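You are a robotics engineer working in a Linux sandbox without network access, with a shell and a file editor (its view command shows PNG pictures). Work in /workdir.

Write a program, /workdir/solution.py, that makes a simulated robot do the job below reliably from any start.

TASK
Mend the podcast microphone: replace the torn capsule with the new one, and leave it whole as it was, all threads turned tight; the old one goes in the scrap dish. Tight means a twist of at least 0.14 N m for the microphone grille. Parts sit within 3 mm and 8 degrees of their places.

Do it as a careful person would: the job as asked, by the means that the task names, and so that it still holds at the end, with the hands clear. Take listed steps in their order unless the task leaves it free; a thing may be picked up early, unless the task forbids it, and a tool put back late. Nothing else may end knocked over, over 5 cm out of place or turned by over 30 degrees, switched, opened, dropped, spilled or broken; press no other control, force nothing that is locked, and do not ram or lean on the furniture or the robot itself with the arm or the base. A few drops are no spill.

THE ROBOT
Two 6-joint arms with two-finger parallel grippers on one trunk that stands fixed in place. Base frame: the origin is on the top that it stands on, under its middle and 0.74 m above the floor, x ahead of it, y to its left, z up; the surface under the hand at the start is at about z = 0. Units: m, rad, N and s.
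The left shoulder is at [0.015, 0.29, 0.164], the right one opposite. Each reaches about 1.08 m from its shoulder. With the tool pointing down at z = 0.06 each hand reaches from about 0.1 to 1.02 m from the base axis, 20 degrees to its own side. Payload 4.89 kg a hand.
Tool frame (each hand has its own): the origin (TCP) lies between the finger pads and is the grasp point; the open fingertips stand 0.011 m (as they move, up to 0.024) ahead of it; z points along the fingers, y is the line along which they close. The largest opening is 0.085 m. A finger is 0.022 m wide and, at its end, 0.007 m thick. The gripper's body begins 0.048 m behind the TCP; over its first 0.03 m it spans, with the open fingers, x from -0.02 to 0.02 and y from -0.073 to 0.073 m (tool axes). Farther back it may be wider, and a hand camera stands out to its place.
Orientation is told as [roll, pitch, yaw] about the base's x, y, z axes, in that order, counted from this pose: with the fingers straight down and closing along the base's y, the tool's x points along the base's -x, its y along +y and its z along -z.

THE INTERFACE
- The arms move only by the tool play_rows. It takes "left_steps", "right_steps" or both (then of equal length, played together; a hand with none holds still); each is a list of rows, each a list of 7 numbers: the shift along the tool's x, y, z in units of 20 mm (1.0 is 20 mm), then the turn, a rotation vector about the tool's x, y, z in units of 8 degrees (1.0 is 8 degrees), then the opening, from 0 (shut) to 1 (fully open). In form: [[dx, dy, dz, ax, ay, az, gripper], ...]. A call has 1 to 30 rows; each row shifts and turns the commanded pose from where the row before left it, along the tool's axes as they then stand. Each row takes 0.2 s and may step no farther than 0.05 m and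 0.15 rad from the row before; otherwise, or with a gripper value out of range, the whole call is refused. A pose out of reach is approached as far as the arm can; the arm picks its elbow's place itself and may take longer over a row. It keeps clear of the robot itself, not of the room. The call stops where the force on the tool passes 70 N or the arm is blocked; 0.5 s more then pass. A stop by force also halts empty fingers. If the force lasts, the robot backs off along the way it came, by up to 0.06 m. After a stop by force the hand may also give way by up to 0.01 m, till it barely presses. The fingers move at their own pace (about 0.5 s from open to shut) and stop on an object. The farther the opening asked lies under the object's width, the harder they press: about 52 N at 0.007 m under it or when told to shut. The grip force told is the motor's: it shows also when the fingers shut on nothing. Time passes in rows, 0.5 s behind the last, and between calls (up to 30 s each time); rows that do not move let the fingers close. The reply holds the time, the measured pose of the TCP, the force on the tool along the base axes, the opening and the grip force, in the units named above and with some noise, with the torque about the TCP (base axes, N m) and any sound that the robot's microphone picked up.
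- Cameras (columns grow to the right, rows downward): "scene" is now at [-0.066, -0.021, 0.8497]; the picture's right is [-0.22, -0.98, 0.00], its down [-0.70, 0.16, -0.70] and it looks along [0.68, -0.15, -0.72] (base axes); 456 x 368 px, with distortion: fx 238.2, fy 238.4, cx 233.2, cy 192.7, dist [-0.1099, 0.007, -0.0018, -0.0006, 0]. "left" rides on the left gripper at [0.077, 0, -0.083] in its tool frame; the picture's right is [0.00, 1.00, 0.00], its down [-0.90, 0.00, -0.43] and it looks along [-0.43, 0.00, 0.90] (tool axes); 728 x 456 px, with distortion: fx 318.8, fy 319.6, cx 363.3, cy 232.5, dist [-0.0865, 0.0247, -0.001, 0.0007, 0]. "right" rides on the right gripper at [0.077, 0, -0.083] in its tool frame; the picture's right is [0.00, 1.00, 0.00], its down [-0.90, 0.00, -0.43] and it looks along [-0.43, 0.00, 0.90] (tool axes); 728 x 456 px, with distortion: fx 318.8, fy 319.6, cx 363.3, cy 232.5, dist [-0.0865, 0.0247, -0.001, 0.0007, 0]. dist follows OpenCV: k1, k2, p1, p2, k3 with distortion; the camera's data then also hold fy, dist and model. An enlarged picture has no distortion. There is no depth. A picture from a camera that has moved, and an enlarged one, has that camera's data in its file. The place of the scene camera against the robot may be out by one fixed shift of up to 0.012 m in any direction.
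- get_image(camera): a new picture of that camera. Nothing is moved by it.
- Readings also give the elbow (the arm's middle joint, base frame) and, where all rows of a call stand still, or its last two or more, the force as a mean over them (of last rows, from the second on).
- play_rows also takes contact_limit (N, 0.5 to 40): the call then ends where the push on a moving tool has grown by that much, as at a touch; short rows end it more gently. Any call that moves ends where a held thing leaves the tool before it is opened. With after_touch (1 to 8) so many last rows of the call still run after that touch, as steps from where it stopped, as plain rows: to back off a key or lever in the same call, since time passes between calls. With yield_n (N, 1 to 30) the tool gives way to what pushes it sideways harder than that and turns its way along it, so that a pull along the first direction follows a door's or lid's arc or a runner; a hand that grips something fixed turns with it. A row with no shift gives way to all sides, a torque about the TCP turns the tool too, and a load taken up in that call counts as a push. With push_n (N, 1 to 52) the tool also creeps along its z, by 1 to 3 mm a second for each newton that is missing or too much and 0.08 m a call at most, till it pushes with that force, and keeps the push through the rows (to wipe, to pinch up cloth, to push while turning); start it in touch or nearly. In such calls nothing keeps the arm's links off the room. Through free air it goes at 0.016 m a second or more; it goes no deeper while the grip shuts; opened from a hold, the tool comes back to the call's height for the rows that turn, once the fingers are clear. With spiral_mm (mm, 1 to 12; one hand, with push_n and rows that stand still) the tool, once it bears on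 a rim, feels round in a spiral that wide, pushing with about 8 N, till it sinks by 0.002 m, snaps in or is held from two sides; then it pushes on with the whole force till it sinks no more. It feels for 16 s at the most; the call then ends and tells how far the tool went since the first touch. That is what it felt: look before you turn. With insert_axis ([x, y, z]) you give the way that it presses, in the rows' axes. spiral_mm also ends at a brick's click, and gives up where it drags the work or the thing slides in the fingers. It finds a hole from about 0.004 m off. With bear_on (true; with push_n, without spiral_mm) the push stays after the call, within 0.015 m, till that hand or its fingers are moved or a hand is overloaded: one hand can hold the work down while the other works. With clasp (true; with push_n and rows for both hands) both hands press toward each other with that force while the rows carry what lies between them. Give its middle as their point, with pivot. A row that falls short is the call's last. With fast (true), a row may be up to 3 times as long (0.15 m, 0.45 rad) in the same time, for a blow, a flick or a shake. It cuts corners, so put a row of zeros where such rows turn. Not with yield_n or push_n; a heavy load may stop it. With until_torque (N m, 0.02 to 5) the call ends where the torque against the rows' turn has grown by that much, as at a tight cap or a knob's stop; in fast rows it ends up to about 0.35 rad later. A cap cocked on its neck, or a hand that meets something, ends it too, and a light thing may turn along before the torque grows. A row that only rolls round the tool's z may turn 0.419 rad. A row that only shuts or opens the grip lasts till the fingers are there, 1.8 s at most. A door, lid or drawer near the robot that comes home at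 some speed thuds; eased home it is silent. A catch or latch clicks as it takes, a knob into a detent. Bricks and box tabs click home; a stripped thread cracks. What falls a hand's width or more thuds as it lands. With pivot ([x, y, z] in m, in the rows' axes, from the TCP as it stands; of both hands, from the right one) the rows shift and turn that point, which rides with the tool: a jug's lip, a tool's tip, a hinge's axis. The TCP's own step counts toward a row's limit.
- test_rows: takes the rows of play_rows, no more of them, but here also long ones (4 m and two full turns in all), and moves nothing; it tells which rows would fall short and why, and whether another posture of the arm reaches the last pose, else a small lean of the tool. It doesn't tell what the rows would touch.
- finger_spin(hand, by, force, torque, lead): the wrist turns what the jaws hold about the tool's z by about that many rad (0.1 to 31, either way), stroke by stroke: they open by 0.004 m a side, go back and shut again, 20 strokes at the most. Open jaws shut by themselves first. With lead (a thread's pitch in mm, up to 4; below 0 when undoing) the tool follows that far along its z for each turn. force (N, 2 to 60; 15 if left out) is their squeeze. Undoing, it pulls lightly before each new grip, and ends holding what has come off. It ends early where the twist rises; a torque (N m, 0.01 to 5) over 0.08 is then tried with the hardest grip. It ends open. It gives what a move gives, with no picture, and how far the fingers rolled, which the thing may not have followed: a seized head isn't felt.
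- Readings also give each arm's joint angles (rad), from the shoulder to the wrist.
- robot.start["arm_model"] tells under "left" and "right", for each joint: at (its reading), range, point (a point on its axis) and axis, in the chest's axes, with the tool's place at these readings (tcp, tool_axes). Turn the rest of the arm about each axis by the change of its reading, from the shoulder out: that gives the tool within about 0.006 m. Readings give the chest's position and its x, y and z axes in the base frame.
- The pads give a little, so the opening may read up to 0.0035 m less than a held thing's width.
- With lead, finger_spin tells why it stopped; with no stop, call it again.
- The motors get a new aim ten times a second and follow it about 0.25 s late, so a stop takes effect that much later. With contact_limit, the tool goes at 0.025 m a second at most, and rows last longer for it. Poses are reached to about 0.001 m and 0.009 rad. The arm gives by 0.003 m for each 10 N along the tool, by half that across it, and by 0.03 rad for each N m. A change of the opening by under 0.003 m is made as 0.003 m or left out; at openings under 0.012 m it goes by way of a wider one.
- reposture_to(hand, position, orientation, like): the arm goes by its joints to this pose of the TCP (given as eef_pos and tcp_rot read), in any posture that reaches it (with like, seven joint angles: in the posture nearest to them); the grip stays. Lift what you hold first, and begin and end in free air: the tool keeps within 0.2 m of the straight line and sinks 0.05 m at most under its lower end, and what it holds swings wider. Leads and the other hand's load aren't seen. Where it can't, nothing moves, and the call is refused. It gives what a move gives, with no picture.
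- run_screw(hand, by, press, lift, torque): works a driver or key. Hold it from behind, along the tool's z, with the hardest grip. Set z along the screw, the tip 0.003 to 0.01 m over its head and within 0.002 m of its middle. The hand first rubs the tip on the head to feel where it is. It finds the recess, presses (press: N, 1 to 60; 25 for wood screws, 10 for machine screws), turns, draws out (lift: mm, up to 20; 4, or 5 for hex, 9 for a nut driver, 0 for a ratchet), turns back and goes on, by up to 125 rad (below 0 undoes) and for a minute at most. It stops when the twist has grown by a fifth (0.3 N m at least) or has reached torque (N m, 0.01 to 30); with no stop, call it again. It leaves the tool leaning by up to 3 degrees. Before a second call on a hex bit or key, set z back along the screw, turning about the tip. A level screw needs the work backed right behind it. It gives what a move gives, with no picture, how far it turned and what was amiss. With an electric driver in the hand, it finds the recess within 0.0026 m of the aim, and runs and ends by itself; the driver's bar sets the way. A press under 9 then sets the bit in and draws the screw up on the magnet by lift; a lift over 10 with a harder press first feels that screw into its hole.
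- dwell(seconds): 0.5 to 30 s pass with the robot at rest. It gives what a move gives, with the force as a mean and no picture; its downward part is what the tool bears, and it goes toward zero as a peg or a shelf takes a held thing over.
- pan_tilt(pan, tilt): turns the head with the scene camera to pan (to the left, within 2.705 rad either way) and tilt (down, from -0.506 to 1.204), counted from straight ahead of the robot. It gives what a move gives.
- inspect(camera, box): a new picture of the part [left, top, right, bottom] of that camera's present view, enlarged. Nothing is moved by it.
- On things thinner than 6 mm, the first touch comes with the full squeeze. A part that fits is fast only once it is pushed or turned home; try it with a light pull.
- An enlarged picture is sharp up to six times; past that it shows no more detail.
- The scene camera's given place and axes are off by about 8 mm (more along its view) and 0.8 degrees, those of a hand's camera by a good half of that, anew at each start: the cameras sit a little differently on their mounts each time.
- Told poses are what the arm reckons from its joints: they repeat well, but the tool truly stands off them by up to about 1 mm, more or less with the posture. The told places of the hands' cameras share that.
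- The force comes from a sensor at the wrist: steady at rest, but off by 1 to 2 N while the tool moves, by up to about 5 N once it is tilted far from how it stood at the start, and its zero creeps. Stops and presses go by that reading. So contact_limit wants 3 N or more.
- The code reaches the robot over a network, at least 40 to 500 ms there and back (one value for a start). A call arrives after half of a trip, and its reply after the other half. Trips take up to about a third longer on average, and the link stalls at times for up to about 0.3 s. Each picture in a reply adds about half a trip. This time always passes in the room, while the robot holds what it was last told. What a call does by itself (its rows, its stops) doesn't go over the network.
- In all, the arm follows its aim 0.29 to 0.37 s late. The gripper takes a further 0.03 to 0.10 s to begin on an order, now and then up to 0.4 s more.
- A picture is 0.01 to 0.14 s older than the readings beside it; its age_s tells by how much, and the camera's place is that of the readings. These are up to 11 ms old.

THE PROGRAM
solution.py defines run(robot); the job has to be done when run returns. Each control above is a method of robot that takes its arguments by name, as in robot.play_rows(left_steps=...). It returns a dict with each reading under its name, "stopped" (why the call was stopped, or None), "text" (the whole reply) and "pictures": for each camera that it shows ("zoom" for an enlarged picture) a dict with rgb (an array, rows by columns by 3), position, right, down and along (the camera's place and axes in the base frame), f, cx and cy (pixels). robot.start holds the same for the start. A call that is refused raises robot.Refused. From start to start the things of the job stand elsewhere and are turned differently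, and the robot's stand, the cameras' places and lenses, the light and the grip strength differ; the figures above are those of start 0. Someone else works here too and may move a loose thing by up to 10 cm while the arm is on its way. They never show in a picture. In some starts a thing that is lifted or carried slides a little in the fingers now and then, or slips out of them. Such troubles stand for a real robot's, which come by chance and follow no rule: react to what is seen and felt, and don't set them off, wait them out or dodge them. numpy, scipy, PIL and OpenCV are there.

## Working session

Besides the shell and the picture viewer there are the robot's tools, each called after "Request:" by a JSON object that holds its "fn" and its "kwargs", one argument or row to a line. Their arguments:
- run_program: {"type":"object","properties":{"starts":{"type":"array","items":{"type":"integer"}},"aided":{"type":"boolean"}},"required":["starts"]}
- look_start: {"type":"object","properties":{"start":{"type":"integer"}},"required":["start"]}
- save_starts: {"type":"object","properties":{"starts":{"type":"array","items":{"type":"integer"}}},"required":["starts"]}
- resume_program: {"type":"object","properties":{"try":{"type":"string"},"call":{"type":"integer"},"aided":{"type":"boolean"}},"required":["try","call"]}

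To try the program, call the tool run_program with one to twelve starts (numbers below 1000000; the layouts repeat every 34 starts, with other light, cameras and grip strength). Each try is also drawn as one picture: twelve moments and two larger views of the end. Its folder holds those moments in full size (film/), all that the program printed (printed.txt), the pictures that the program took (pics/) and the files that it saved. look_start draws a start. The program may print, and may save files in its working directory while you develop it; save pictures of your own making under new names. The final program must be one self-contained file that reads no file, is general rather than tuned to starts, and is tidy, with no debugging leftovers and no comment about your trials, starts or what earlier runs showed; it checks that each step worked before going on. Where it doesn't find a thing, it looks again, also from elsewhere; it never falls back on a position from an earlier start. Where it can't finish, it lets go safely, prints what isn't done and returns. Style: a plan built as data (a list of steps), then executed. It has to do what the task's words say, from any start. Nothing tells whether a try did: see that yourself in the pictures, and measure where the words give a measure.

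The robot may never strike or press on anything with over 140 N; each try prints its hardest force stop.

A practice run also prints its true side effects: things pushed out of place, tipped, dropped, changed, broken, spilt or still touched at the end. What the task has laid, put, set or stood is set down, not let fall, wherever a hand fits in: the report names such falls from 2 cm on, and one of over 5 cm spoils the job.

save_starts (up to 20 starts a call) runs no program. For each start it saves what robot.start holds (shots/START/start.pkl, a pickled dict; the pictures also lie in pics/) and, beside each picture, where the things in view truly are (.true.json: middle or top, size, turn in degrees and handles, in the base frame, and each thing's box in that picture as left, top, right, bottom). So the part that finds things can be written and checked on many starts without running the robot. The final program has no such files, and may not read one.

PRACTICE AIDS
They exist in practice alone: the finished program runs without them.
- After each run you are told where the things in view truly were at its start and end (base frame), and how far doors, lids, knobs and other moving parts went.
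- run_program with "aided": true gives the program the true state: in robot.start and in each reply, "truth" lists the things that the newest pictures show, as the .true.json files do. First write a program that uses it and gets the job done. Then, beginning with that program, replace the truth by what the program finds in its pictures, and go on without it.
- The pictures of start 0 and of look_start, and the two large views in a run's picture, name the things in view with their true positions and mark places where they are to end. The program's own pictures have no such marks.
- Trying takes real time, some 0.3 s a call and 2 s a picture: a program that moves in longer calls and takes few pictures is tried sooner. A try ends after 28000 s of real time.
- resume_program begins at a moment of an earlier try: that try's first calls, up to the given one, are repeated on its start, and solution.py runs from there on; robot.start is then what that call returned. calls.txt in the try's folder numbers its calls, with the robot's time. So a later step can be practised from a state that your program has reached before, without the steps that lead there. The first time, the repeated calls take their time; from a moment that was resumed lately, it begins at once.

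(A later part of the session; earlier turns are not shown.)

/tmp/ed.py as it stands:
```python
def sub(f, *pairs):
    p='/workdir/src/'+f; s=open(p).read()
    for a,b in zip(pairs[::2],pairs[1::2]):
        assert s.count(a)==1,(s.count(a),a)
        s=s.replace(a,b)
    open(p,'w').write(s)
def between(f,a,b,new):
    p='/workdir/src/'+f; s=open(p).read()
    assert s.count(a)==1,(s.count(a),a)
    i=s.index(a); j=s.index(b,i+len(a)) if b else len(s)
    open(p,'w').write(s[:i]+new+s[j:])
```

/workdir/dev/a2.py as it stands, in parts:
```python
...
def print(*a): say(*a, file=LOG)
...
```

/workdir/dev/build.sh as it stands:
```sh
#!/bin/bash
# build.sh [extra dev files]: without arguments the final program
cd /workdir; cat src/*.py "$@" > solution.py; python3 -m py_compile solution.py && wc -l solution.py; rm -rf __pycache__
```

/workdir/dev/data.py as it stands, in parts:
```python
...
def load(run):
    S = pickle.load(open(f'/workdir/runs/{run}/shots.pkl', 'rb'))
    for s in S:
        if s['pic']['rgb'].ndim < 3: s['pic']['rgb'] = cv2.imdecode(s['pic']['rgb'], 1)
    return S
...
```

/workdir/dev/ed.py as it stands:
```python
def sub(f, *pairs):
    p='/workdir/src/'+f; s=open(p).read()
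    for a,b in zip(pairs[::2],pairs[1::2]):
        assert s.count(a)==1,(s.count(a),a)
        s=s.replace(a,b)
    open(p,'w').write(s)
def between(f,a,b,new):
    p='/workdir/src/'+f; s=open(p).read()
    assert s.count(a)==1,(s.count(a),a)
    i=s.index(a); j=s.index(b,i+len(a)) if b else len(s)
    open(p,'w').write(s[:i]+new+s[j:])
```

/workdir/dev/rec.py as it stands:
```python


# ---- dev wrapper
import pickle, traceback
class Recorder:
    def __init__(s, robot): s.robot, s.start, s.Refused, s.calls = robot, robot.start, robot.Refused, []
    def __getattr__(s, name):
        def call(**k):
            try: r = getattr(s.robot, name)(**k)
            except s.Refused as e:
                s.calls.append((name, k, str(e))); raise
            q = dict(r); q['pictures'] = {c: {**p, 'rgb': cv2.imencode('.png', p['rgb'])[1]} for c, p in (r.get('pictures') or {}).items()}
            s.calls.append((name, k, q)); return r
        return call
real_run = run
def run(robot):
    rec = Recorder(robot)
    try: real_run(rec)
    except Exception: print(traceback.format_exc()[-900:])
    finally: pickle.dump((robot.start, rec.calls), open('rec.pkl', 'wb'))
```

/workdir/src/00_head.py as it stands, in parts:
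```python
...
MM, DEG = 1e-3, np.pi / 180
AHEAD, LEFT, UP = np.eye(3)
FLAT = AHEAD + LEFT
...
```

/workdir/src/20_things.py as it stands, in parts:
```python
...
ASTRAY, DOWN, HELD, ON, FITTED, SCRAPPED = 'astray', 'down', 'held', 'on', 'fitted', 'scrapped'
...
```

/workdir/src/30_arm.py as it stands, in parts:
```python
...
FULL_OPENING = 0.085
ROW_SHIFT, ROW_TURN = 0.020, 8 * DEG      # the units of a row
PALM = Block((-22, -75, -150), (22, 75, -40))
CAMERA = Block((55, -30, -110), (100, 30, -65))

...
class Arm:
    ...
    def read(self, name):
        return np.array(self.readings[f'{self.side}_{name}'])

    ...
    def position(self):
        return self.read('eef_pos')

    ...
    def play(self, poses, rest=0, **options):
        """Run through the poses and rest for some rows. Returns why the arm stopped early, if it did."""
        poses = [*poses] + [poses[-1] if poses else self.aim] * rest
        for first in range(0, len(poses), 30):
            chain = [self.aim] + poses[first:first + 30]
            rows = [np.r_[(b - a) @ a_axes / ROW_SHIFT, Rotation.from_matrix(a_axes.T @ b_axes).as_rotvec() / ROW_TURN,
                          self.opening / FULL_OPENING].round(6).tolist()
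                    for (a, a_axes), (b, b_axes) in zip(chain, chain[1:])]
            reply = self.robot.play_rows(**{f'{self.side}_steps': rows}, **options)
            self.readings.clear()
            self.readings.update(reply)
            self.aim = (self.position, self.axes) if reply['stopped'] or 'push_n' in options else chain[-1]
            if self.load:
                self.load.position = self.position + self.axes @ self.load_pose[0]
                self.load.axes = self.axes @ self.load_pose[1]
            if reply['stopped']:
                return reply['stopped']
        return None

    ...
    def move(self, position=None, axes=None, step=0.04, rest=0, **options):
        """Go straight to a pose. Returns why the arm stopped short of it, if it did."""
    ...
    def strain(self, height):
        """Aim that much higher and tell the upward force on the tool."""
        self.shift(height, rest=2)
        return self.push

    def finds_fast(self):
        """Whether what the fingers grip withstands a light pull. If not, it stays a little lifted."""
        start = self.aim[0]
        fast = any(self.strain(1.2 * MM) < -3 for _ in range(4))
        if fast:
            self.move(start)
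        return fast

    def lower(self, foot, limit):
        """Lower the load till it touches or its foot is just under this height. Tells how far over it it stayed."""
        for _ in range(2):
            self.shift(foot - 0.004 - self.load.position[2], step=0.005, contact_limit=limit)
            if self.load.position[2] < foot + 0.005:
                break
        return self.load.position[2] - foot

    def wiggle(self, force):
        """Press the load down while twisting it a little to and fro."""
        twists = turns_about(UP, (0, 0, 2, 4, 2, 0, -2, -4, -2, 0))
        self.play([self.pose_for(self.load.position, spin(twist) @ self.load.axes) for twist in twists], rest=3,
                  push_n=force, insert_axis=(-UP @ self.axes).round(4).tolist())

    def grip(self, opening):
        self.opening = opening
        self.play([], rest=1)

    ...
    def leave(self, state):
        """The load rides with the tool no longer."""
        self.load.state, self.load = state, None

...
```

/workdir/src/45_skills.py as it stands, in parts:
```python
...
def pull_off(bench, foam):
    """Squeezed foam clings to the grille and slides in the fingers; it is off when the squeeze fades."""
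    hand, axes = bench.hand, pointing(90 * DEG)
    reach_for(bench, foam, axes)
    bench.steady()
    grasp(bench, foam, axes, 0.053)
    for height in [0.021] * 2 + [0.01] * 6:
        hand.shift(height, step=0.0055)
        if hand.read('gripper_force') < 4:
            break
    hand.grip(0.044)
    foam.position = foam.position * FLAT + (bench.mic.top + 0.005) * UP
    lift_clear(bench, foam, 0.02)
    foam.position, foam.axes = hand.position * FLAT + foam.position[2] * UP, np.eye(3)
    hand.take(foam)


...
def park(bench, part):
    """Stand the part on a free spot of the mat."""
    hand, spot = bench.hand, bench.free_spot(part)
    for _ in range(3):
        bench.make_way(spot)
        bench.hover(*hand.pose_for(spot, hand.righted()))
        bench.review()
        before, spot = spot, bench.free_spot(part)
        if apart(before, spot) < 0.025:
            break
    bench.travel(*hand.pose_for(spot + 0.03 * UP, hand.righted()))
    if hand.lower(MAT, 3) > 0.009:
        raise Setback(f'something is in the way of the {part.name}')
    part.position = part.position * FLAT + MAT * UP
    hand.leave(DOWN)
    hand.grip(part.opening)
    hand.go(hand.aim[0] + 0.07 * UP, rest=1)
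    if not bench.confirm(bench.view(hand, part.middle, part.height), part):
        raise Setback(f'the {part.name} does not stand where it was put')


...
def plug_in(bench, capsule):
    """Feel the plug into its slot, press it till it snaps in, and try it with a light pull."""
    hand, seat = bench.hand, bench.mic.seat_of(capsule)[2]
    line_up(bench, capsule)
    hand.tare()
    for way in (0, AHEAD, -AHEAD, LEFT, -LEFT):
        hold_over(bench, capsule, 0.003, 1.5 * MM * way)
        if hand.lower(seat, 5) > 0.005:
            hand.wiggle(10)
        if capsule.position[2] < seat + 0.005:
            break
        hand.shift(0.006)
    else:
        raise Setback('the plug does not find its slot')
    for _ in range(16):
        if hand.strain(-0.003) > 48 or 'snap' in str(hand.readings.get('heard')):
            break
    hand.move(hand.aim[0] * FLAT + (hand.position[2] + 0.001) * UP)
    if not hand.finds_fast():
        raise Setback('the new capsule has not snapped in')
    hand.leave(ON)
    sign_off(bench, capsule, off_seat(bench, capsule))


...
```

```bash
cd /workdir; cat > /tmp/e.py <<'E'
exec(open('/workdir/dev/ed.py').read())
sub('30_arm.py',
"ROW_SHIFT, ROW_TURN = 0.020, 8 * DEG      # the units of a row\n",
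"ROW_SHIFT, ROW_TURN = 0.020, 8 * DEG      # the units of a row\nGIVE = 0.6 * MM                           # of the arm, for each newton on the tool\n",
" if reply['stopped'] or 'push_n' in options else"," if reply['stopped'] else",
"""insert_axis=(-UP @ self.axes).round(4).tolist())
""","""insert_axis=(-UP @ self.axes).round(4).tolist())
        self.aim = self.position - GIVE * self.push * UP, self.axes
""")
between('30_arm.py','    def finds_fast(self):','    def lower(','''    def relax(self):
        """Take the strain off the tool."""
        self.strain(GIVE * self.push)

    def finds_fast(self):
        """Whether what the fingers grip withstands a light pull. If not, it stays a little lifted."""
        height = self.position[2]
        for _ in range(12):
            if self.strain(1.2 * MM) < -3:
                self.relax()
                return True
            if self.position[2] > height + 0.004:
                break
        return False

''')
sub('45_skills.py',
"    hand.move(hand.aim[0] * FLAT + (hand.position[2] + 0.001) * UP)\n","    hand.relax()\n",
"    hand.grip(0.044)\n","    hand.grip(0.049)\n",
"""    hand.leave(DOWN)
    hand.grip(part.opening)
""","""    hand.leave(DOWN)
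    hand.grip(min(part.opening + 0.01, FULL_OPENING))
""")
E
python3 /tmp/e.py; cat dev/scene.py; cat /tmp/t7.py | head -40
```

```text
"""rebuilds recorded views with the current source: recs(run), scene(rec) -> things, mic ; mkview(rec, things, mic)"""
import sys, glob, time; sys.path.insert(0,'/workdir/dev')
from data import *
for f in sorted(glob.glob('/workdir/src/*.py')): exec(open(f).read())
np.set_printoptions(precision=1,suppress=True,linewidth=200,floatmode='fixed')
NAME={'torn capsule':'torn capsule','new capsule':'new capsule','pop screen':'inner pop screen','grille':'microphone grille','foam':'foam windscreen','microphone':'podcast microphone','dish':'scrap dish'}
def recs(run): return pickle.load(open(f'/tmp/views_{run}.pkl','rb'))
def scene(r):
    T={n:Part(n,**d) for n,d in PARTS.items()}
    mic=Microphone([T[n] for n in r['stack']]); T['microphone']=mic
    T['dish']=Thing('dish', DISH_SHAPE, radius=0.068, height=0.022); T['holder']=Thing('holder', HOLDER_SHAPE, radius=0.025, height=0.022)
    for n,(p,a,s) in r['things'].items(): T[n].position,T[n].axes,T[n].state=p,a,s
    return T,mic
def mkview(r,T,mic,mount=None):
    solid=[t for t in T.values() if t.state!=ASTRAY and t.name!='dish' and t not in mic.stack]
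    g=[Body([PALM,*fingers(w)],p,a) for p,a,w in r['arms'].values()]
    return View({**r['pic'],'rgb':cv2.imdecode(r['pic']['rgb'],1)},mount or Body((),*r['mount']),g+solid)
def err(b,r):
    t=r['truth'].get(NAME.get(b.name,''))
    if not t: return f"{b.position*1e3} yaw {heading(b.axes)/DEG:.1f}"
    c=b.middle if b.name!='microphone' else b.position+[0,0,0.064]
    return f"{(c-t['centre'])*1e3} yaw {heading(b.axes)/DEG:.1f}/{t['yaw']-90:.0f} tilt {b.tilt/DEG:.1f}/{t['tilt']}"
def draw(view,bodies,scale=1.0):
    im=cv2.resize(view.rgb,None,fx=scale,fy=scale,interpolation=cv2.INTER_CUBIC); im=(255*(im/255.)**0.6).astype(np.uint8)
    for b in bodies:
        l,n=view.outline(b,5)
        for u,v in (view.project(l@b.axes.T+b.position)+0.5)*scale-0.5:
            if abs(u)<5000 and abs(v)<5000: cv2.circle(im,(int(round(u*16)),int(round(v*16))),14,(0,255,0),-1,cv2.LINE_AA,4)
    return im
exec(open('/workdir/dev/scene.py').read())
END_ON=float(sys.argv[1]); toll=float(sys.argv[2]); rows=[]
for run in sorted(glob.glob('/workdir/runs/024_*')):
    run=run.split('/')[-1]; R=recs(run)
    ids=[i for i,r in enumerate(R) if r['who'][:1]==['measure'] and r['side']=='right' and 'plug_in' in r['who']][:6]
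    for i in ids:
        T,mic=scene(R[i]); own,side=mkview(R[i],T,mic),mkview(R[i+1],T,mic); c=T['new capsule']
        t=R[i+1]['truth']['new capsule']; tm=R[i+1]['truth']['podcast microphone']; seat=R[i]['who'][1]=='off_seat'
        fit([own],[mic],{mic:SLIDING}); fit([side],[mic],{side.mount:DRIFTING})
        search([own,side],c,(0.006,0.002,0.015 if seat else 0.005))
        fit([own],[c],{c:(0,3*MM,3*MM,3*DEG,0,0)},NEAR[1:])
        search([side],c,(0.008,0,0.002),turns_about(LEFT,range(-24,25,3)),SHARP,toll=toll)
        e1=(c.middle-t['centre'])-(mic.position+[0,0,0.064]-tm['centre']); a=(own.agreement(c)[0],side.agreement(c)[0])
        fit([own],[c],{c:(0,3*MM,3*MM,0,0,0)},NEAR[1:])
        e2=(c.middle-t['centre'])-(mic.position+[0,0,0.064]-tm['centre'])
        rows.append([seat,*e1*1e3,e2[2]*1e3,c.tilt/DEG-t['tilt'],*a,own.agreement(c)[0]])
rows=np.array(rows); np.set_printoptions(precision=2)
print(sys.argv[1:],'x y z z2 tilt own side own2')
for s in (0,1):
    r=rows[rows[:,0]==s,1:]; print(s,len(r),'mean',r.mean(0),'\n   sd',r.std(0),'\n  min',r.min(0),'\n  max',r.max(0))
```

```bash
cd /workdir; dev/build.sh dev/rec.py; python3 dev/fake.py 2>&1 | tail -5
```

```text
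1318 solution.py
Setback in the step "take off the foam": the helper has missed the microphone.
Setback in the step "take off the foam": the helper has missed the microphone.
Not done: take off the foam; take off the grille; take off the pop screen; scrap the torn capsule; plug in the new capsule; put on the pop screen; screw on the grille; put on the foam.
36
```

Request:
{"fn": "run_program", "kwargs": {
  "starts": [25,26,27,28,29,30,31,32,33,12,6,15],
  "aided": true
}}

```text
start 25: the program ran to its end; ended at 524 s after 333 calls; force stops 0; side effects: none; picture: runs/025_start25/film.png
truly, at the start (base frame, m): foam windscreen middle [0.59, 0.035, 0.164], turned 90.0 degrees; new capsule middle [0.62, 0.235, 0.045], turned 90.0 degrees; microphone grille middle [0.59, 0.035, 0.153], turned 90.0 degrees; scrap dish top [0.61, -0.165, 0.014], turned 90.0 degrees; scrap dish middle [0.61, -0.165, 0.021], turned 90.0 degrees; podcast microphone middle [0.59, 0.035, 0.074], turned 90.0 degrees; podcast microphone tray middle [0.52, 0.035, 0.016], turned 90.0 degrees
truly, at the end (base frame, m): foam windscreen middle [0.591, 0.035, 0.164], turned -4.0 degrees; new capsule middle [0.591, 0.035, 0.151], turned 91.0 degrees; microphone grille middle [0.591, 0.035, 0.153], turned 110.0 degrees; torn capsule middle [0.603, -0.161, 0.02], turned 180.0 degrees; scrap dish top [0.61, -0.165, 0.014], turned 90.0 degrees; podcast microphone middle [0.591, 0.035, 0.074], turned 91.0 degrees; podcast microphone tray middle [0.52, 0.035, 0.016], turned 90.0 degrees; scrap dish middle [0.61, -0.165, 0.021], turned 90.0 degrees
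The microphone is mended.

start 26: the program ran to its end; ended at 546 s after 359 calls; force stops 0; side effects: none; picture: runs/025_start26/film.png
truly, at the start (base frame, m): foam windscreen middle [0.59, -0.015, 0.164], turned 90.0 degrees; new capsule middle [0.62, 0.185, 0.045], turned 90.0 degrees; microphone grille middle [0.59, -0.015, 0.153], turned 90.0 degrees; scrap dish top [0.61, -0.215, 0.014], turned 90.0 degrees; scrap dish middle [0.61, -0.215, 0.021], turned 90.0 degrees; podcast microphone middle [0.59, -0.015, 0.074], turned 90.0 degrees; microphone leaflet middle [0.217, -0.106, 0.133], turned 93.0 degrees
truly, at the end (base frame, m): foam windscreen middle [0.59, -0.016, 0.164], turned 8.0 degrees; new capsule middle [0.59, -0.016, 0.151], turned 92.0 degrees; microphone grille middle [0.59, -0.016, 0.153], turned 99.0 degrees; torn capsule middle [0.605, -0.212, 0.02], turned -156.0 degrees; scrap dish top [0.61, -0.215, 0.014], turned 90.0 degrees; podcast microphone middle [0.59, -0.016, 0.074], turned 92.0 degrees; podcast microphone tray middle [0.52, -0.015, 0.016], turned 90.0 degrees; scrap dish middle [0.61, -0.215, 0.021], turned 90.0 degrees
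Setback in the step "screw on the grille": the grille has left the fingers.
The microphone is mended.

start 27: the program ran to its end; ended at 521 s after 334 calls; force stops 0; side effects: none; picture: runs/025_start27/film.png
truly, at the start (base frame, m): foam windscreen middle [0.59, -0.115, 0.164], turned 90.0 degrees; new capsule middle [0.62, 0.085, 0.045], turned 90.0 degrees; microphone grille middle [0.59, -0.115, 0.153], turned 90.0 degrees; scrap dish top [0.61, -0.315, 0.014], turned 90.0 degrees; scrap dish middle [0.61, -0.315, 0.021], turned 90.0 degrees; podcast microphone middle [0.59, -0.115, 0.074], turned 90.0 degrees; podcast microphone tray middle [0.52, -0.115, 0.016], turned 90.0 degrees; microphone leaflet middle [0.197, -0.125, 0.133], turned 99.0 degrees
truly, at the end (base frame, m): foam windscreen middle [0.592, -0.115, 0.164], turned 8.0 degrees; new capsule middle [0.592, -0.116, 0.151], turned 91.0 degrees; microphone grille middle [0.592, -0.116, 0.153], turned 120.0 degrees; torn capsule middle [0.61, -0.314, 0.02], turned -157.0 degrees; scrap dish top [0.61, -0.315, 0.014], turned 90.0 degrees; podcast microphone middle [0.592, -0.116, 0.074], turned 91.0 degrees; podcast microphone tray middle [0.52, -0.115, 0.016], turned 90.0 degrees; scrap dish middle [0.61, -0.315, 0.021], turned 90.0 degrees
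The microphone is mended.

start 28: the program ran to its end; ended at 530 s after 341 calls; force stops 0; side effects: none; picture: runs/025_start28/film.png
truly, at the start (base frame, m): foam windscreen middle [0.59, -0.065, 0.164], turned 90.0 degrees; new capsule middle [0.62, 0.135, 0.045], turned 90.0 degrees; microphone grille middle [0.59, -0.065, 0.153], turned 90.0 degrees; scrap dish top [0.61, -0.265, 0.014], turned 90.0 degrees; scrap dish middle [0.61, -0.265, 0.021], turned 90.0 degrees; podcast microphone middle [0.59, -0.065, 0.074], turned 90.0 degrees; podcast microphone tray middle [0.52, -0.065, 0.016], turned 90.0 degrees; microphone leaflet middle [0.192, -0.129, 0.133], turned 98.0 degrees
truly, at the end (base frame, m): foam windscreen middle [0.588, -0.064, 0.164], turned 7.0 degrees; new capsule middle [0.588, -0.064, 0.151], turned 91.0 degrees; microphone grille middle [0.588, -0.064, 0.153], turned 119.0 degrees; torn capsule middle [0.608, -0.258, 0.02], turned -155.0 degrees; scrap dish top [0.61, -0.265, 0.014], turned 90.0 degrees; podcast microphone middle [0.588, -0.064, 0.074], turned 92.0 degrees; podcast microphone tray middle [0.52, -0.065, 0.016], turned 90.0 degrees; scrap dish middle [0.61, -0.265, 0.021], turned 90.0 degrees
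The microphone is mended.

start 29: the program ran to its end; ended at 521 s after 338 calls; force stops 0; side effects: none; picture: runs/025_start29/film.png
truly, at the start (base frame, m): foam windscreen middle [0.59, -0.015, 0.164], turned 90.0 degrees; new capsule middle [0.62, 0.185, 0.045], turned 90.0 degrees; microphone grille middle [0.59, -0.015, 0.153], turned 90.0 degrees; scrap dish top [0.61, -0.215, 0.014], turned 90.0 degrees; scrap dish middle [0.61, -0.215, 0.021], turned 90.0 degrees; podcast microphone middle [0.59, -0.015, 0.074], turned 90.0 degrees; podcast microphone tray middle [0.52, -0.015, 0.016], turned 90.0 degrees; microphone leaflet middle [0.197, -0.129, 0.133], turned 86.0 degrees
truly, at the end (base frame, m): foam windscreen middle [0.592, -0.015, 0.164], turned -2.0 degrees; new capsule middle [0.592, -0.015, 0.151], turned 92.0 degrees; microphone grille middle [0.592, -0.015, 0.153], turned 112.0 degrees; torn capsule middle [0.601, -0.209, 0.02], turned -156.0 degrees; scrap dish top [0.61, -0.215, 0.014], turned 90.0 degrees; podcast microphone middle [0.592, -0.015, 0.074], turned 91.0 degrees; podcast microphone tray middle [0.52, -0.015, 0.016], turned 90.0 degrees; scrap dish middle [0.61, -0.215, 0.021], turned 90.0 degrees
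The microphone is mended.

start 30: the program ran to its end; ended at 453 s after 252 calls; force stops 0; side effects: none; picture: runs/025_start30/film.png
truly, at the start (base frame, m): foam windscreen middle [0.59, -0.015, 0.164], turned 90.0 degrees; new capsule middle [0.62, 0.185, 0.045], turned 90.0 degrees; microphone grille middle [0.59, -0.015, 0.153], turned 90.0 degrees; scrap dish top [0.61, -0.215, 0.014], turned 90.0 degrees; podcast microphone middle [0.59, -0.015, 0.074], turned 90.0 degrees; podcast microphone tray middle [0.52, -0.015, 0.016], turned 90.0 degrees; microphone leaflet middle [0.199, -0.065, 0.133], turned 97.0 degrees; scrap dish middle [0.61, -0.215, 0.021], turned 90.0 degrees
truly, at the end (base frame, m): foam windscreen middle [0.308, 0.021, 0.03], turned -176.0 degrees; new capsule middle [0.62, 0.185, 0.045], turned 90.0 degrees; microphone grille middle [0.589, -0.015, 0.153], turned 91.0 degrees; scrap dish top [0.61, -0.215, 0.014], turned 90.0 degrees; podcast microphone middle [0.589, -0.015, 0.074], turned 91.0 degrees; podcast microphone tray middle [0.52, -0.015, 0.016], turned 90.0 degrees; scrap dish middle [0.61, -0.215, 0.021], turned 90.0 degrees; microphone leaflet middle [0.199, -0.065, 0.133], turned 97.0 degrees
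Setback in the step "take off the foam": the foam has left the fingers.
Setback in the step "take off the foam": the foam is not to be seen.
Setback in the step "take off the foam": the foam is not to be seen.
Setback in the step "take off the foam": the foam is not to be seen.
Setback in the step "take off the foam": the foam is not to be seen.
Setback in the step "take off the foam": the foam is not to be seen.
Setback in the step "take off the foam": the foam is not to be seen.
Setback in the step "take off the foam": the foam is not to be seen.
Setback in the step "take off the foam": the foam is not to be seen.
Setback in the step "take off the foam": the foam is not to be seen.
Setback in the step "take off the foam": the foam is not to be seen.
Setback in the step "take off the foam": the foam is not to be seen.
Setback in the step "take off the foam": the foam is not to be seen.
Setback in the step "take off the foam": the foam is not to be seen.
Setback in the step "take off the foam": the foam is not to be seen.
Not done: take off the foam; take off the grille; take off the pop screen; scrap the torn capsule; plug in the new capsule; put on the pop screen; screw on the grille; put on the foam.

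start 31: the program ran to its end; ended at 556 s after 341 calls; force stops 0; side effects: none; picture: runs/025_start31/film.png
truly, at the start (base frame, m): foam windscreen middle [0.59, -0.115, 0.164], turned 90.0 degrees; new capsule middle [0.62, 0.085, 0.045], turned 90.0 degrees; microphone grille middle [0.59, -0.115, 0.153], turned 90.0 degrees; scrap dish top [0.61, -0.315, 0.014], turned 90.0 degrees; scrap dish middle [0.61, -0.315, 0.021], turned 90.0 degrees; podcast microphone middle [0.59, -0.115, 0.074], turned 90.0 degrees; podcast microphone tray middle [0.52, -0.115, 0.016], turned 90.0 degrees; microphone leaflet middle [0.239, -0.202, 0.133], turned 91.0 degrees
truly, at the end (base frame, m): foam windscreen middle [0.587, -0.114, 0.164], turned 4.0 degrees; new capsule middle [0.588, -0.113, 0.151], turned 92.0 degrees; microphone grille middle [0.588, -0.113, 0.153], turned 121.0 degrees; torn capsule middle [0.601, -0.307, 0.02], turned -155.0 degrees; scrap dish top [0.61, -0.315, 0.014], turned 90.0 degrees; podcast microphone middle [0.588, -0.113, 0.074], turned 93.0 degrees; podcast microphone tray middle [0.52, -0.115, 0.016], turned 90.0 degrees; scrap dish middle [0.61, -0.315, 0.021], turned 90.0 degrees; microphone leaflet middle [0.239, -0.202, 0.133], turned 91.0 degrees
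The microphone is mended.

start 32: the program ran to its end; ended at 570 s after 341 calls; force stops 0; side effects: none; picture: runs/025_start32/film.png
truly, at the start (base frame, m): foam windscreen middle [0.59, -0.015, 0.164], turned 90.0 degrees; new capsule middle [0.62, 0.185, 0.045], turned 90.0 degrees; microphone grille middle [0.59, -0.015, 0.153], turned 90.0 degrees; scrap dish top [0.61, -0.215, 0.014], turned 90.0 degrees; scrap dish middle [0.61, -0.215, 0.021], turned 90.0 degrees; podcast microphone middle [0.59, -0.015, 0.074], turned 90.0 degrees; microphone leaflet middle [0.211, -0.138, 0.133], turned 88.0 degrees; reel deck zero button middle [0.592, -0.675, 0.154], slid to -0.0 (shut 0.0, open 0.002); podcast microphone tray middle [0.52, -0.015, 0.016], turned 90.0 degrees; reel deck stop button middle [0.634, -0.675, 0.154], slid to -0.0 (shut 0.0, open 0.002)
truly, at the end (base frame, m): foam windscreen middle [0.587, -0.016, 0.164], turned -7.0 degrees; new capsule middle [0.587, -0.016, 0.151], turned 92.0 degrees; microphone grille middle [0.587, -0.016, 0.153], turned 106.0 degrees; torn capsule middle [0.607, -0.209, 0.02], turned -155.0 degrees; scrap dish top [0.61, -0.215, 0.014], turned 90.0 degrees; podcast microphone middle [0.587, -0.016, 0.074], turned 91.0 degrees; podcast microphone tray middle [0.52, -0.015, 0.016], turned 90.0 degrees; scrap dish middle [0.61, -0.215, 0.021], turned 90.0 degrees
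truly, parts that move: reel deck zero button slides from 0 (shut) to 2 (open) mm: -0 at the start, -0 to -0 on the way, -0 at the end; reel deck stop button slides from 0 (shut) to 2 (open) mm: -0 at the start, -0 to -0 on the way, -0 at the end
The microphone is mended.

start 33: the program ran to its end; ended at 373 s after 230 calls; force stops 0; side effects: none; picture: runs/025_start33/film.png
truly, at the start (base frame, m): foam windscreen middle [0.59, -0.015, 0.164], turned 90.0 degrees; new capsule middle [0.62, 0.185, 0.045], turned 90.0 degrees; microphone grille middle [0.59, -0.015, 0.153], turned 90.0 degrees; scrap dish top [0.61, -0.215, 0.014], turned 90.0 degrees; scrap dish middle [0.61, -0.215, 0.021], turned 90.0 degrees; podcast microphone middle [0.59, -0.015, 0.074], turned 90.0 degrees; podcast microphone tray middle [0.52, -0.015, 0.016], turned 90.0 degrees
truly, at the end (base frame, m): foam windscreen middle [0.59, -0.015, 0.164], turned 90.0 degrees; new capsule middle [0.62, 0.185, 0.045], turned 90.0 degrees; microphone grille middle [0.59, -0.015, 0.153], turned 90.0 degrees; scrap dish top [0.61, -0.215, 0.014], turned 90.0 degrees; podcast microphone middle [0.59, -0.015, 0.074], turned 90.0 degrees; podcast microphone tray middle [0.52, -0.015, 0.016], turned 90.0 degrees; scrap dish middle [0.61, -0.215, 0.021], turned 90.0 degrees
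Setback in the step "find the scrap dish": the dish is not to be seen.
Setback in the step "find the scrap dish": the dish is not to be seen.
Setback in the step "find the scrap dish": the dish is not to be seen.
Setback in the step "find the scrap dish": the dish is not to be seen.
Setback in the step "find the scrap dish": the dish is not to be seen.
Setback in the step "find the scrap dish": the dish is not to be seen.
Setback in the step "find the scrap dish": the dish is not to be seen.
Setback in the step "find the scrap dish": the dish is not to be seen.
Setback in the step "find the scrap dish": the dish is not to be seen.
Setback in the step "find the scrap dish": the dish is not to be seen.
Setback in the step "find the scrap dish": the dish is not to be seen.
Setback in the step "find the scrap dish": the dish is not to be seen.
Setback in the step "find the scrap dish": the dish is not to be seen.
Setback in the step "find the scrap dish": the dish is not to be seen.
Setback in the step "find the scrap dish": the dish is not to be seen.
Setback in the step "find the scrap dish": the dish is not to be seen.
Not done: find the scrap dish; find the new capsule; take off the foam; take off the grille; take off the pop screen; scrap the torn capsule; plug in the new capsule; put on the pop screen; screw on the grille; put on the foam.

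start 12: the program ran to its end; ended at 802 s after 499 calls; force stops 0; side effects: none; picture: runs/025_start12/film.png
truly, at the start (base frame, m): foam windscreen middle [0.59, 0.035, 0.164], turned 90.0 degrees; new capsule middle [0.62, 0.235, 0.045], turned 90.0 degrees; microphone grille middle [0.59, 0.035, 0.153], turned 90.0 degrees; scrap dish top [0.61, -0.165, 0.014], turned 90.0 degrees; scrap dish middle [0.61, -0.165, 0.021], turned 90.0 degrees; podcast microphone middle [0.59, 0.035, 0.074], turned 90.0 degrees; podcast microphone tray middle [0.52, 0.035, 0.016], turned 90.0 degrees
truly, at the end (base frame, m): foam windscreen middle [0.444, -0.062, 0.042], turned -79.0 degrees; new capsule middle [0.589, 0.042, 0.151], turned 109.0 degrees; microphone grille middle [0.589, 0.042, 0.153], turned 101.0 degrees; torn capsule middle [0.607, -0.166, 0.02], turned -157.0 degrees; scrap dish top [0.61, -0.165, 0.014], turned 90.0 degrees; podcast microphone middle [0.589, 0.042, 0.074], turned 110.0 degrees; microphone leaflet middle [0.214, 0.023, 0.133], turned 95.0 degrees; podcast microphone tray middle [0.52, 0.035, 0.016], turned 90.0 degrees; scrap dish middle [0.61, -0.165, 0.021], turned 90.0 degrees
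Setback in the step "take off the grille": the grille has left the fingers.
Setback in the step "screw on the grille": the grille is not where it was.
Setback in the step "put on the foam": the foam does not show as it should in the fingers.
Setback in the step "put on the foam": the foam does not show as it should in the fingers.
Setback in the step "put on the foam": the foam does not show as it should in the fingers.
Setback in the step "put on the foam": the foam does not show as it should in the fingers.
Setback in the step "put on the foam": the foam does not show as it should in the fingers.
Setback in the step "put on the foam": the foam does not show as it should in the fingers.
Setback in the step "put on the foam": the foam does not show as it should in the fingers.
Setback in the step "put on the foam": the foam does not show as it should in the fingers.
Setback in the step "put on the foam": the foam does not show as it should in the fingers.
Setback in the step "put on the foam": the foam does not show as it should in the fingers.
Setback in the step "put on the foam": the foam has left the fingers.
Not done: put on the foam.

start 6: the program ran to its end; ended at 571 s after 330 calls; force stops 0; side effects: none; picture: runs/025_start6/film.png
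truly, at the start (base frame, m): foam windscreen middle [0.59, -0.115, 0.164], turned 90.0 degrees; new capsule middle [0.62, 0.085, 0.045], turned 90.0 degrees; microphone grille middle [0.59, -0.115, 0.153], turned 90.0 degrees; scrap dish top [0.61, -0.315, 0.014], turned 90.0 degrees; microphone leaflet middle [0.194, -0.111, 0.133], turned 81.0 degrees; podcast microphone middle [0.59, -0.115, 0.074], turned 90.0 degrees
truly, at the end (base frame, m): foam windscreen middle [0.587, -0.113, 0.164], turned -8.0 degrees; new capsule middle [0.587, -0.114, 0.151], turned 92.0 degrees; microphone grille middle [0.587, -0.114, 0.153], turned 119.0 degrees; torn capsule middle [0.604, -0.307, 0.02], turned -156.0 degrees; scrap dish top [0.61, -0.315, 0.014], turned 90.0 degrees; podcast microphone middle [0.587, -0.114, 0.074], turned 92.0 degrees; podcast microphone tray middle [0.52, -0.115, 0.016], turned 90.0 degrees; scrap dish middle [0.61, -0.315, 0.021], turned 90.0 degrees
The microphone is mended.

start 15: the program ran to its end; ended at 584 s after 330 calls; force stops 0; side effects: none; picture: runs/025_start15/film.png
truly, at the start (base frame, m): foam windscreen middle [0.59, -0.015, 0.164], turned 90.0 degrees; new capsule middle [0.62, 0.185, 0.045], turned 90.0 degrees; microphone grille middle [0.59, -0.015, 0.153], turned 90.0 degrees; scrap dish top [0.61, -0.215, 0.014], turned 90.0 degrees; scrap dish middle [0.61, -0.215, 0.021], turned 90.0 degrees; podcast microphone middle [0.59, -0.015, 0.074], turned 90.0 degrees; podcast microphone tray middle [0.52, -0.015, 0.016], turned 90.0 degrees
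truly, at the end (base frame, m): foam windscreen middle [0.589, -0.014, 0.164], turned -6.0 degrees; new capsule middle [0.589, -0.013, 0.151], turned 92.0 degrees; microphone grille middle [0.589, -0.013, 0.153], turned 105.0 degrees; torn capsule middle [0.607, -0.212, 0.02], turned -156.0 degrees; scrap dish top [0.61, -0.215, 0.014], turned 90.0 degrees; podcast microphone middle [0.589, -0.013, 0.074], turned 91.0 degrees; podcast microphone tray middle [0.52, -0.015, 0.016], turned 90.0 degrees; scrap dish middle [0.61, -0.215, 0.021], turned 90.0 degrees
The microphone is mended.
```

```bash
cd /workdir; for r in 025_start30 025_start33 025_start12 025_start26; do echo $r; done | OMP_NUM_THREADS=1 OPENBLAS_NUM_THREADS=1 timeout 560 xargs -P2 -I{} python3 dev/replay.py {}; awk '/== pull_off/{c++} c==1' /tmp/log_025_start30.txt | cut -c1-175 | sed -n 10,44p
```

```text
   . #36 t58.8 r n17 [0.5894, -0.0145, 0.1632] [-0.005, -0.003, 1.573] F [0.0, -0.2, 0.4] Tz 0.02 w 0.0763 g 0.0  
   . #37 t59.9 r n1 [0.5902, -0.0144, 0.164] [-0.007, -0.007, 1.571] F [1.99, -0.69, 1.22] Tz 0.3 w 0.0572 g 20.2  
   . #38 t61.3 r n4 [0.5893, -0.0145, 0.1755] [0.002, -0.002, 1.571] F [2.9, -1.5, -15.7] Tz 0.08 w 0.0572 g 19.5  
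   . #39 t62.8 r n4 [0.5899, -0.0146, 0.1979] [-0.002, -0.005, 1.571] F [-1.6, -0.6, -10.3] Tz -0.02 w 0.0572 g 20.6  
   . #40 t63.8 r n2 [0.5894, -0.0146, 0.2092] [-0.003, -0.005, 1.571] F [0.4, -0.3, -23.1] Tz -0.03 w 0.0572 g 19.9  
   . #41 t66.0 r n2 [0.5893, -0.0139, 0.2248] [-0.003, -0.003, 1.569] F [-0.5, -0.6, 0.3] Tz 0.01 w 0.0536 g 2.1  row 2 (right hand): the held thing left the tool; the command
   . #42 t66.8 r n1 [0.5899, -0.0148, 0.2252] [-0.002, -0.003, 1.569] F [-2.3, -0.1, 1.1] Tz 0.0 w 0.0536 g 2.6  
   . #43 t68.5 r n1 [0.5906, -0.0151, 0.2258] [0.002, -0.003, 1.569] F [-0.45, -0.5, 2.66] Tz -0.06 w 0.0554 g 24.1  row 1 (right hand): the held thing left the tool; the comm
   . #44 t70.1 l n1 [0.5883, -0.0104, 0.0784] [0.001, -0.965, -1.4] F [0.15, -1.16, -2.73] Tz 0.08 w 0.0749 g 0.1  
   . #45 t71.2 l n2 [0.5783, 0.0463, 0.1182] [0.002, -0.967, -1.4] F [0.0, -1.3, -2.5] Tz 0.1 w 0.0749 g 0.1  
   . #46 t72.6 l n4 [0.5882, 0.123, 0.1808] [0.0, -0.963, -1.571] F [1.2, -1.3, -2.7] Tz -0.08 w 0.0853 g 0.1  
   . #47 t74.1 r n4 [0.5902, -0.0155, 0.2509] [0.0, -0.003, 1.569] F [0.1, -0.6, 0.3] Tz -0.04 w 0.0504 g 2.2  row 4 (right hand): the held thing left the tool; the commanded 
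   . #48 t75.1 r n2 [0.5902, -0.0155, 0.2509] [0.0, -0.003, 1.569] F [0.0, -0.5, -0.2] Tz -0.04 w 0.05 g 1.5  
  > measure ov[9, 10] mic [-0.0 -0.4  0.0] y | foam 0.15 [0.11, -0.2] err [-0.4  1.0 30.1] yaw -0.0/2 tilt 0.1/1
== park foam t75.1
   . #51 t79.6 r n12 [0.4442, -0.1198, 0.2461] [-0.004, -0.006, 0.0] F [0.3, 0.0, 0.2] Tz 0.01 w 0.0493 g 0.0 thud 
   . #52 t80.4 r n1 [0.4444, -0.1208, 0.2461] [-0.004, -0.004, 0.002] F [0.35, 0.01, 0.25] Tz 0.0 w 0.0493 g 0.1  
   . #53 t81.2 r n1 [0.4444, -0.1208, 0.2461] [-0.004, -0.004, 0.002] F [0.36, 0.03, 0.3] Tz 0.0 w 0.0493 g 0.2  
!! Setback in the step "take off the foam": the foam has left the fingers.
   . #54 t82.1 r n1 [0.4444, -0.1208, 0.2461] [-0.004, -0.004, 0.002] F [0.35, 0.03, 0.3] Tz -0.01 w 0.0493 g 0.1  
   . #55 t82.9 r n1 [0.4444, -0.1208, 0.2461] [-0.004, -0.004, 0.002] F [0.36, 0.04, 0.29] Tz 0.0 w 0.0493 g 0.0  
   . #56 t84.2 r n1 [0.4444, -0.1208, 0.2461] [-0.004, -0.004, 0.002] F [0.34, 0.04, 0.32] Tz 0.0 w 0.0454 g 0.2  
   . #57 t85.0 r n1 [0.4444, -0.1208, 0.2461] [-0.004, -0.004, 0.002] F [0.36, 0.05, 0.35] Tz 0.01 w 0.0454 g 0.0  
   . #58 t85.8 r n1 [0.4444, -0.1208, 0.2461] [-0.004, -0.004, 0.002] F [0.34, 0.03, 0.35] Tz 0.0 w 0.0454 g 0.1  
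   . #59 t86.9 r n1 [0.4444, -0.1208, 0.2461] [-0.004, -0.004, 0.002] F [0.32, 0.02, 0.36] Tz -0.01 w 0.059 g 0.0  
   . #60 t87.7 r n1 [0.4441, -0.1201, 0.2604] [-0.004, -0.006, 0.002] F [0.1, -0.4, 0.2] Tz -0.02 w 0.059 g 0.0  
== seek foam t87.7
   . #61 t90.1 l n9 [0.6386, 0.3853, 0.3587] [0.001, -0.009, -1.571] F [0.5, -0.2, -0.3] Tz -0.01 w 0.0853 g 0.1  
   . #62 t91.4 r n3 [0.4438, -0.12, 0.341] [-0.004, -0.006, 0.002] F [-0.5, -0.5, -0.1] Tz 0.01 w 0.059 g 0.0  
   . #63 t93.2 r n6 [0.5091, -0.015, 0.3407] [0.0, -0.002, 0.002] F [-0.2, -0.5, 0.4] Tz -0.01 w 0.059 g 0.1  
   . #64 t94.3 r n2 [0.509, -0.0163, 0.3395] [0.002, -0.003, 0.002] F [0.0, -0.9, 0.4] Tz 0.01 w 0.059 g 0.0  
  > discover ov[11] foam ag [0.5] err [366.4 -35.2  12.0] yaw 0.0/-266 tilt 0.0/90
  > discover ov[12] foam ag [0.48] err [369.3 -35.2  10.0] yaw 89.5/-266 tilt 90.0/90
   . #66 t99.6 r n5 [0.509, -0.1355, 0.3399] [0.002, -0.003, 0.002] F [-0.3, 0.0, 0.7] Tz 0.0 w 0.059 g 0.0  
  > discover ov[13] foam ag [0.5] err [363.6  26.5  12.0] yaw 0.0/-266 tilt 0.0/90
```

View /workdir/runs/025_start30/film.png

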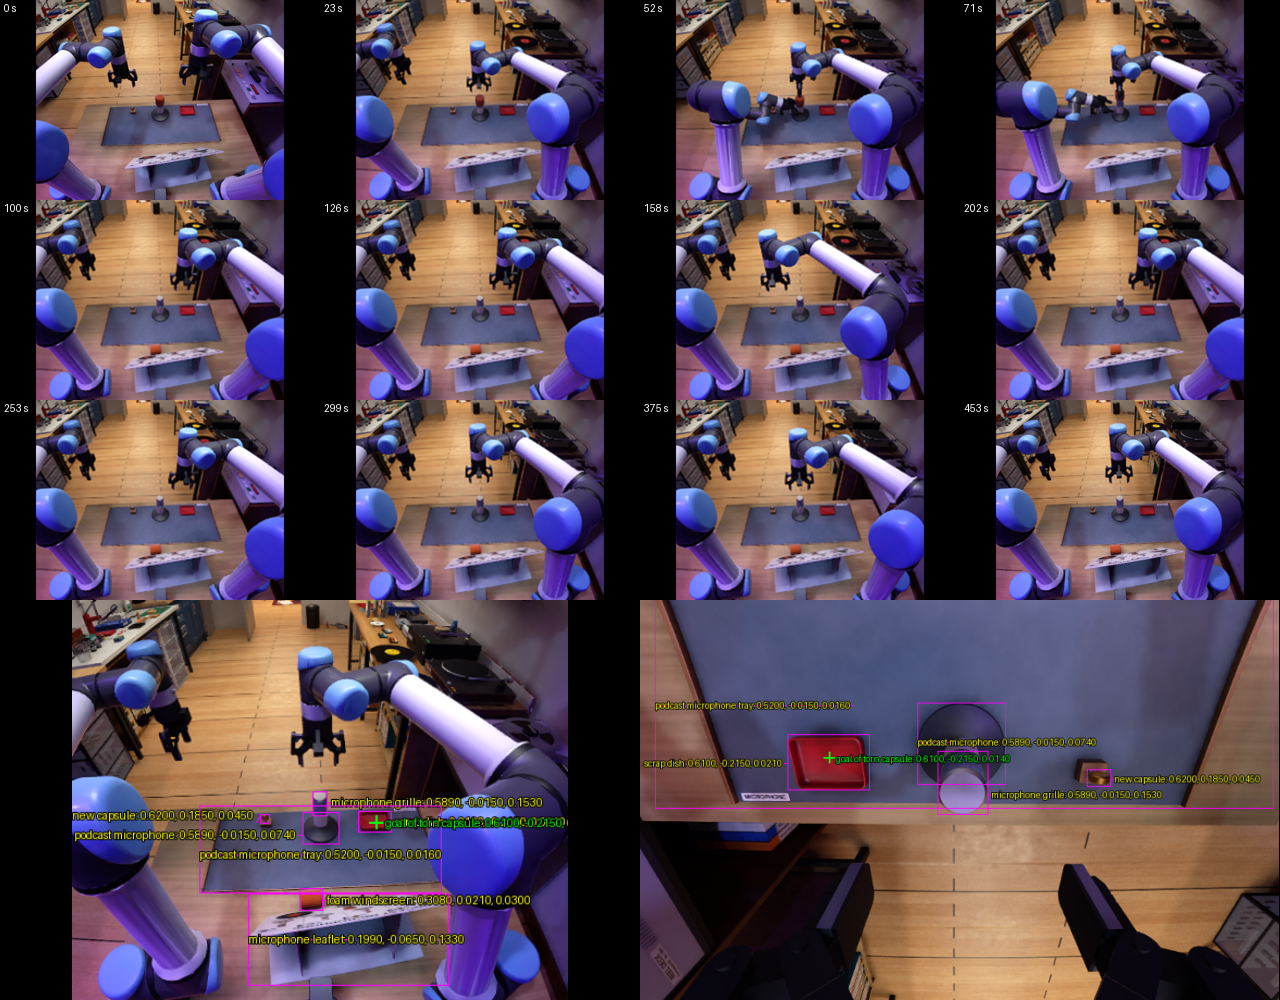

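```bash
cd /workdir; cat > /tmp/q.py <<'E'
import pickle,sys,numpy as np,glob
for run in sorted(glob.glob('/workdir/runs/025_*'))+sorted(glob.glob('/workdir/runs/024_*')):
    start,calls=pickle.load(open(run+'/rec.pkl','rb'))
    out=[];on=False
    for i,(n,k,r) in enumerate(calls[:60]):
        if isinstance(r,str): continue
        if n=='play_rows' and 'right_steps' in k:
            if r['right_gripper_force']>5: on=True
            if on and len(out)<8:
                t=[t for t in r.get('truth') or [] if t['name']=='foam windscreen' and 'centre' in t]
                out.append(f"{r['right_eef_pos'][2]*1e3:.0f}:{(t[0]['centre'][2]-r['right_eef_pos'][2])*1e3 if t else np.nan:.0f} g{r['right_gripper_force']:.0f} F{r['right_contact_force'][2]:.0f}")
    print(run[-11:],' | '.join(out))
E
python3 /tmp/q.py
```

```text
025_start12 163:1 g19 F3 | 175:-0 g19 F-16 | 199:-4 g19 F-17 | 209:-5 g20 F-17 | 223:-6 g1 F0 | 224:-5 g2 F0 | 249:-6 g2 F-0 | 248:-5 g2 F-0
025_start15 163:1 g16 F1 | 177:-1 g15 F-13 | 199:-6 g15 F-15 | 209:-6 g15 F-21 | 218:-6 g15 F-11 | 234:-7 g0 F-1 | 234:-7 g1 F-1 | 259:-8 g1 F-1
025_start25 163:1 g15 F4 | 178:-3 g16 F-16 | 200:-8 g15 F-13 | 209:-8 g15 F-13 | 220:-9 g15 F-16 | 234:-10 g1 F-0 | 234:-11 g2 F-0 | 259:-12 g2 F-1
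025_start26 163:1 g25 F1 | 174:-0 g24 F-21 | 198:-7 g24 F-24 | 208:-7 g25 F-8 | 218:-7 g25 F-18 | 235:-9 g1 F-0 | 234:-9 g2 F-0 | 259:-9 g1 F-0
025_start27 164:0 g14 F2 | 178:-4 g14 F-10 | 201:-10 g15 F-12 | 210:-11 g14 F-18 | 220:-11 g14 F-10 | 235:-13 g2 F-0 | 235:-14 g2 F-0 | 260:-15 g3 F-1
025_start28 163:1 g20 F0 | 175:-1 g21 F-21 | 199:-7 g22 F-16 | 208:-6 g23 F-21 | 218:-7 g22 F-23 | 234:-18 g1 F-0 | 235:-18 g1 F-0 | 235:-17 g3 F-0
025_start29 164:0 g24 F1 | 175:-1 g24 F-25 | 198:-4 g24 F-24 | 209:-4 g24 F-20 | 223:-5 g2 F-0 | 224:-6 g2 F-1 | 249:-6 g2 F-1 | 248:-6 g2 F-0
025_start30 164:0 g20 F1 | 176:-1 g20 F-16 | 198:-3 g21 F-10 | 209:-3 g20 F-23 | 225:-10 g2 F0 | 225:-9 g3 F1 | 226:-12 g24 F4 | 251:-33 g2 F0
025_start31 163:1 g17 F2 | 176:-0 g17 F-12 | 199:-4 g17 F-25 | 209:-4 g17 F-17 | 224:-6 g1 F1 | 224:-6 g2 F1 | 249:-6 g2 F-0 | 247:-7 g2 F0
025_start32 164:0 g18 F3 | 180:-1 g20 F-12 | 198:-2 g19 F-21 | 209:-3 g20 F-17 | 226:-13 g11 F3 | 226:-13 g12 F4 | 234:-28 g12 F-0 | 234:-28 g20 F-0
025_start33 
/025_start6 164:0 g20 F1 | 176:-1 g21 F-16 | 198:-6 g20 F-20 | 208:-5 g20 F-23 | 227:-8 g5 F2 | 235:-8 g2 F-1 | 235:-9 g2 F-0 | 260:-12 g2 F-1
/024_start1 163:1 g21 F3 | 177:0 g21 F-23 | 198:-2 g22 F-25 | 208:-1 g21 F-19 | 226:-11 g7 F0 | 226:-11 g8 F2 | 234:-27 g13 F0 | 234:-27 g21 F0
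024_start12 163:1 g19 F0 | 177:-1 g19 F-20 | 199:-4 g20 F-9 | 210:-4 g19 F-20 | 223:-5 g2 F-0 | 225:-7 g4 F3 | 249:-6 g4 F-1 | 249:-7 g3 F0
024_start13 164:0 g31 F3 | 174:-1 g30 F-20 | 197:-4 g30 F-30 | 206:-4 g30 F-27 | 227:-7 g15 F-0 | 235:-14 g1 F-0 | 235:-16 g4 F-0 | 260:-16 g4 F-0
024_start15 164:-0 g16 F1 | 178:-2 g15 F-20 | 200:-7 g15 F-15 | 209:-7 g16 F-20 | 224:-8 g1 F1 | 225:-7 g4 F4 | 249:-7 g4 F-1 | 249:-8 g4 F-0
024_start16 163:1 g19 F2 | 176:-0 g19 F-12 | 199:-1 g18 F-14 | 208:-2 g19 F-15 | 225:-3 g1 F-0 | 224:-3 g3 F-0 | 249:-4 g4 F-0 | 244:-4 g4 F0
024_start18 163:1 g12 F1 | 179:-5 g12 F-7 | 203:-13 g14 F-7 | 209:-13 g15 F-10 | 220:-14 g15 F-7 | 235:-17 g2 F-0 | 236:-18 g3 F3 | 259:-18 g3 F-1
024_start19 164:0 g23 F2 | 178:-2 g26 F-17 | 197:-5 g26 F-23 | 208:-6 g26 F-17 | 218:-7 g26 F-18 | 234:-15 g1 F-0 | 234:-16 g2 F-0 | 236:-18 g4 F-0
/024_start2 163:1 g29 F0 | 175:-0 g29 F-24 | 196:-1 g28 F-31 | 208:-2 g28 F-13 | 224:-3 g1 F1 | 224:-4 g3 F0 | 249:-4 g3 F0 | 245:-4 g3 F0
024_start21 163:1 g15 F0 | 177:-1 g15 F-20 | 202:-8 g17 F-8 | 208:-8 g17 F-18 | 219:-8 g17 F-23 | 234:-10 g1 F-0 | 234:-11 g3 F-1 | 260:-12 g4 F-1
024_start22 164:1 g25 F1 | 175:0 g25 F-17 | 196:-2 g25 F-26 | 208:-3 g26 F-23 | 226:-12 g14 F0 | 226:-12 g13 F5 | 235:-13 g1 F-1 | 235:-14 g4 F-1
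/024_start3 164:-0 g27 F2 | 174:-1 g27 F-28 | 197:-1 g27 F-24 | 209:-1 g27 F-12 | 224:-2 g1 F-0 | 225:-10 g38 F2 | 250:-7 g3 F-1 | 250:-7 g4 F0
/024_start6 164:0 g20 F2 | 176:-1 g19 F-24 | 200:-7 g21 F-14 | 209:-7 g21 F-16 | 219:-7 g19 F-15 | 234:-8 g1 F-0 | 234:-9 g4 F-1 | 259:-9 g4 F-0
```

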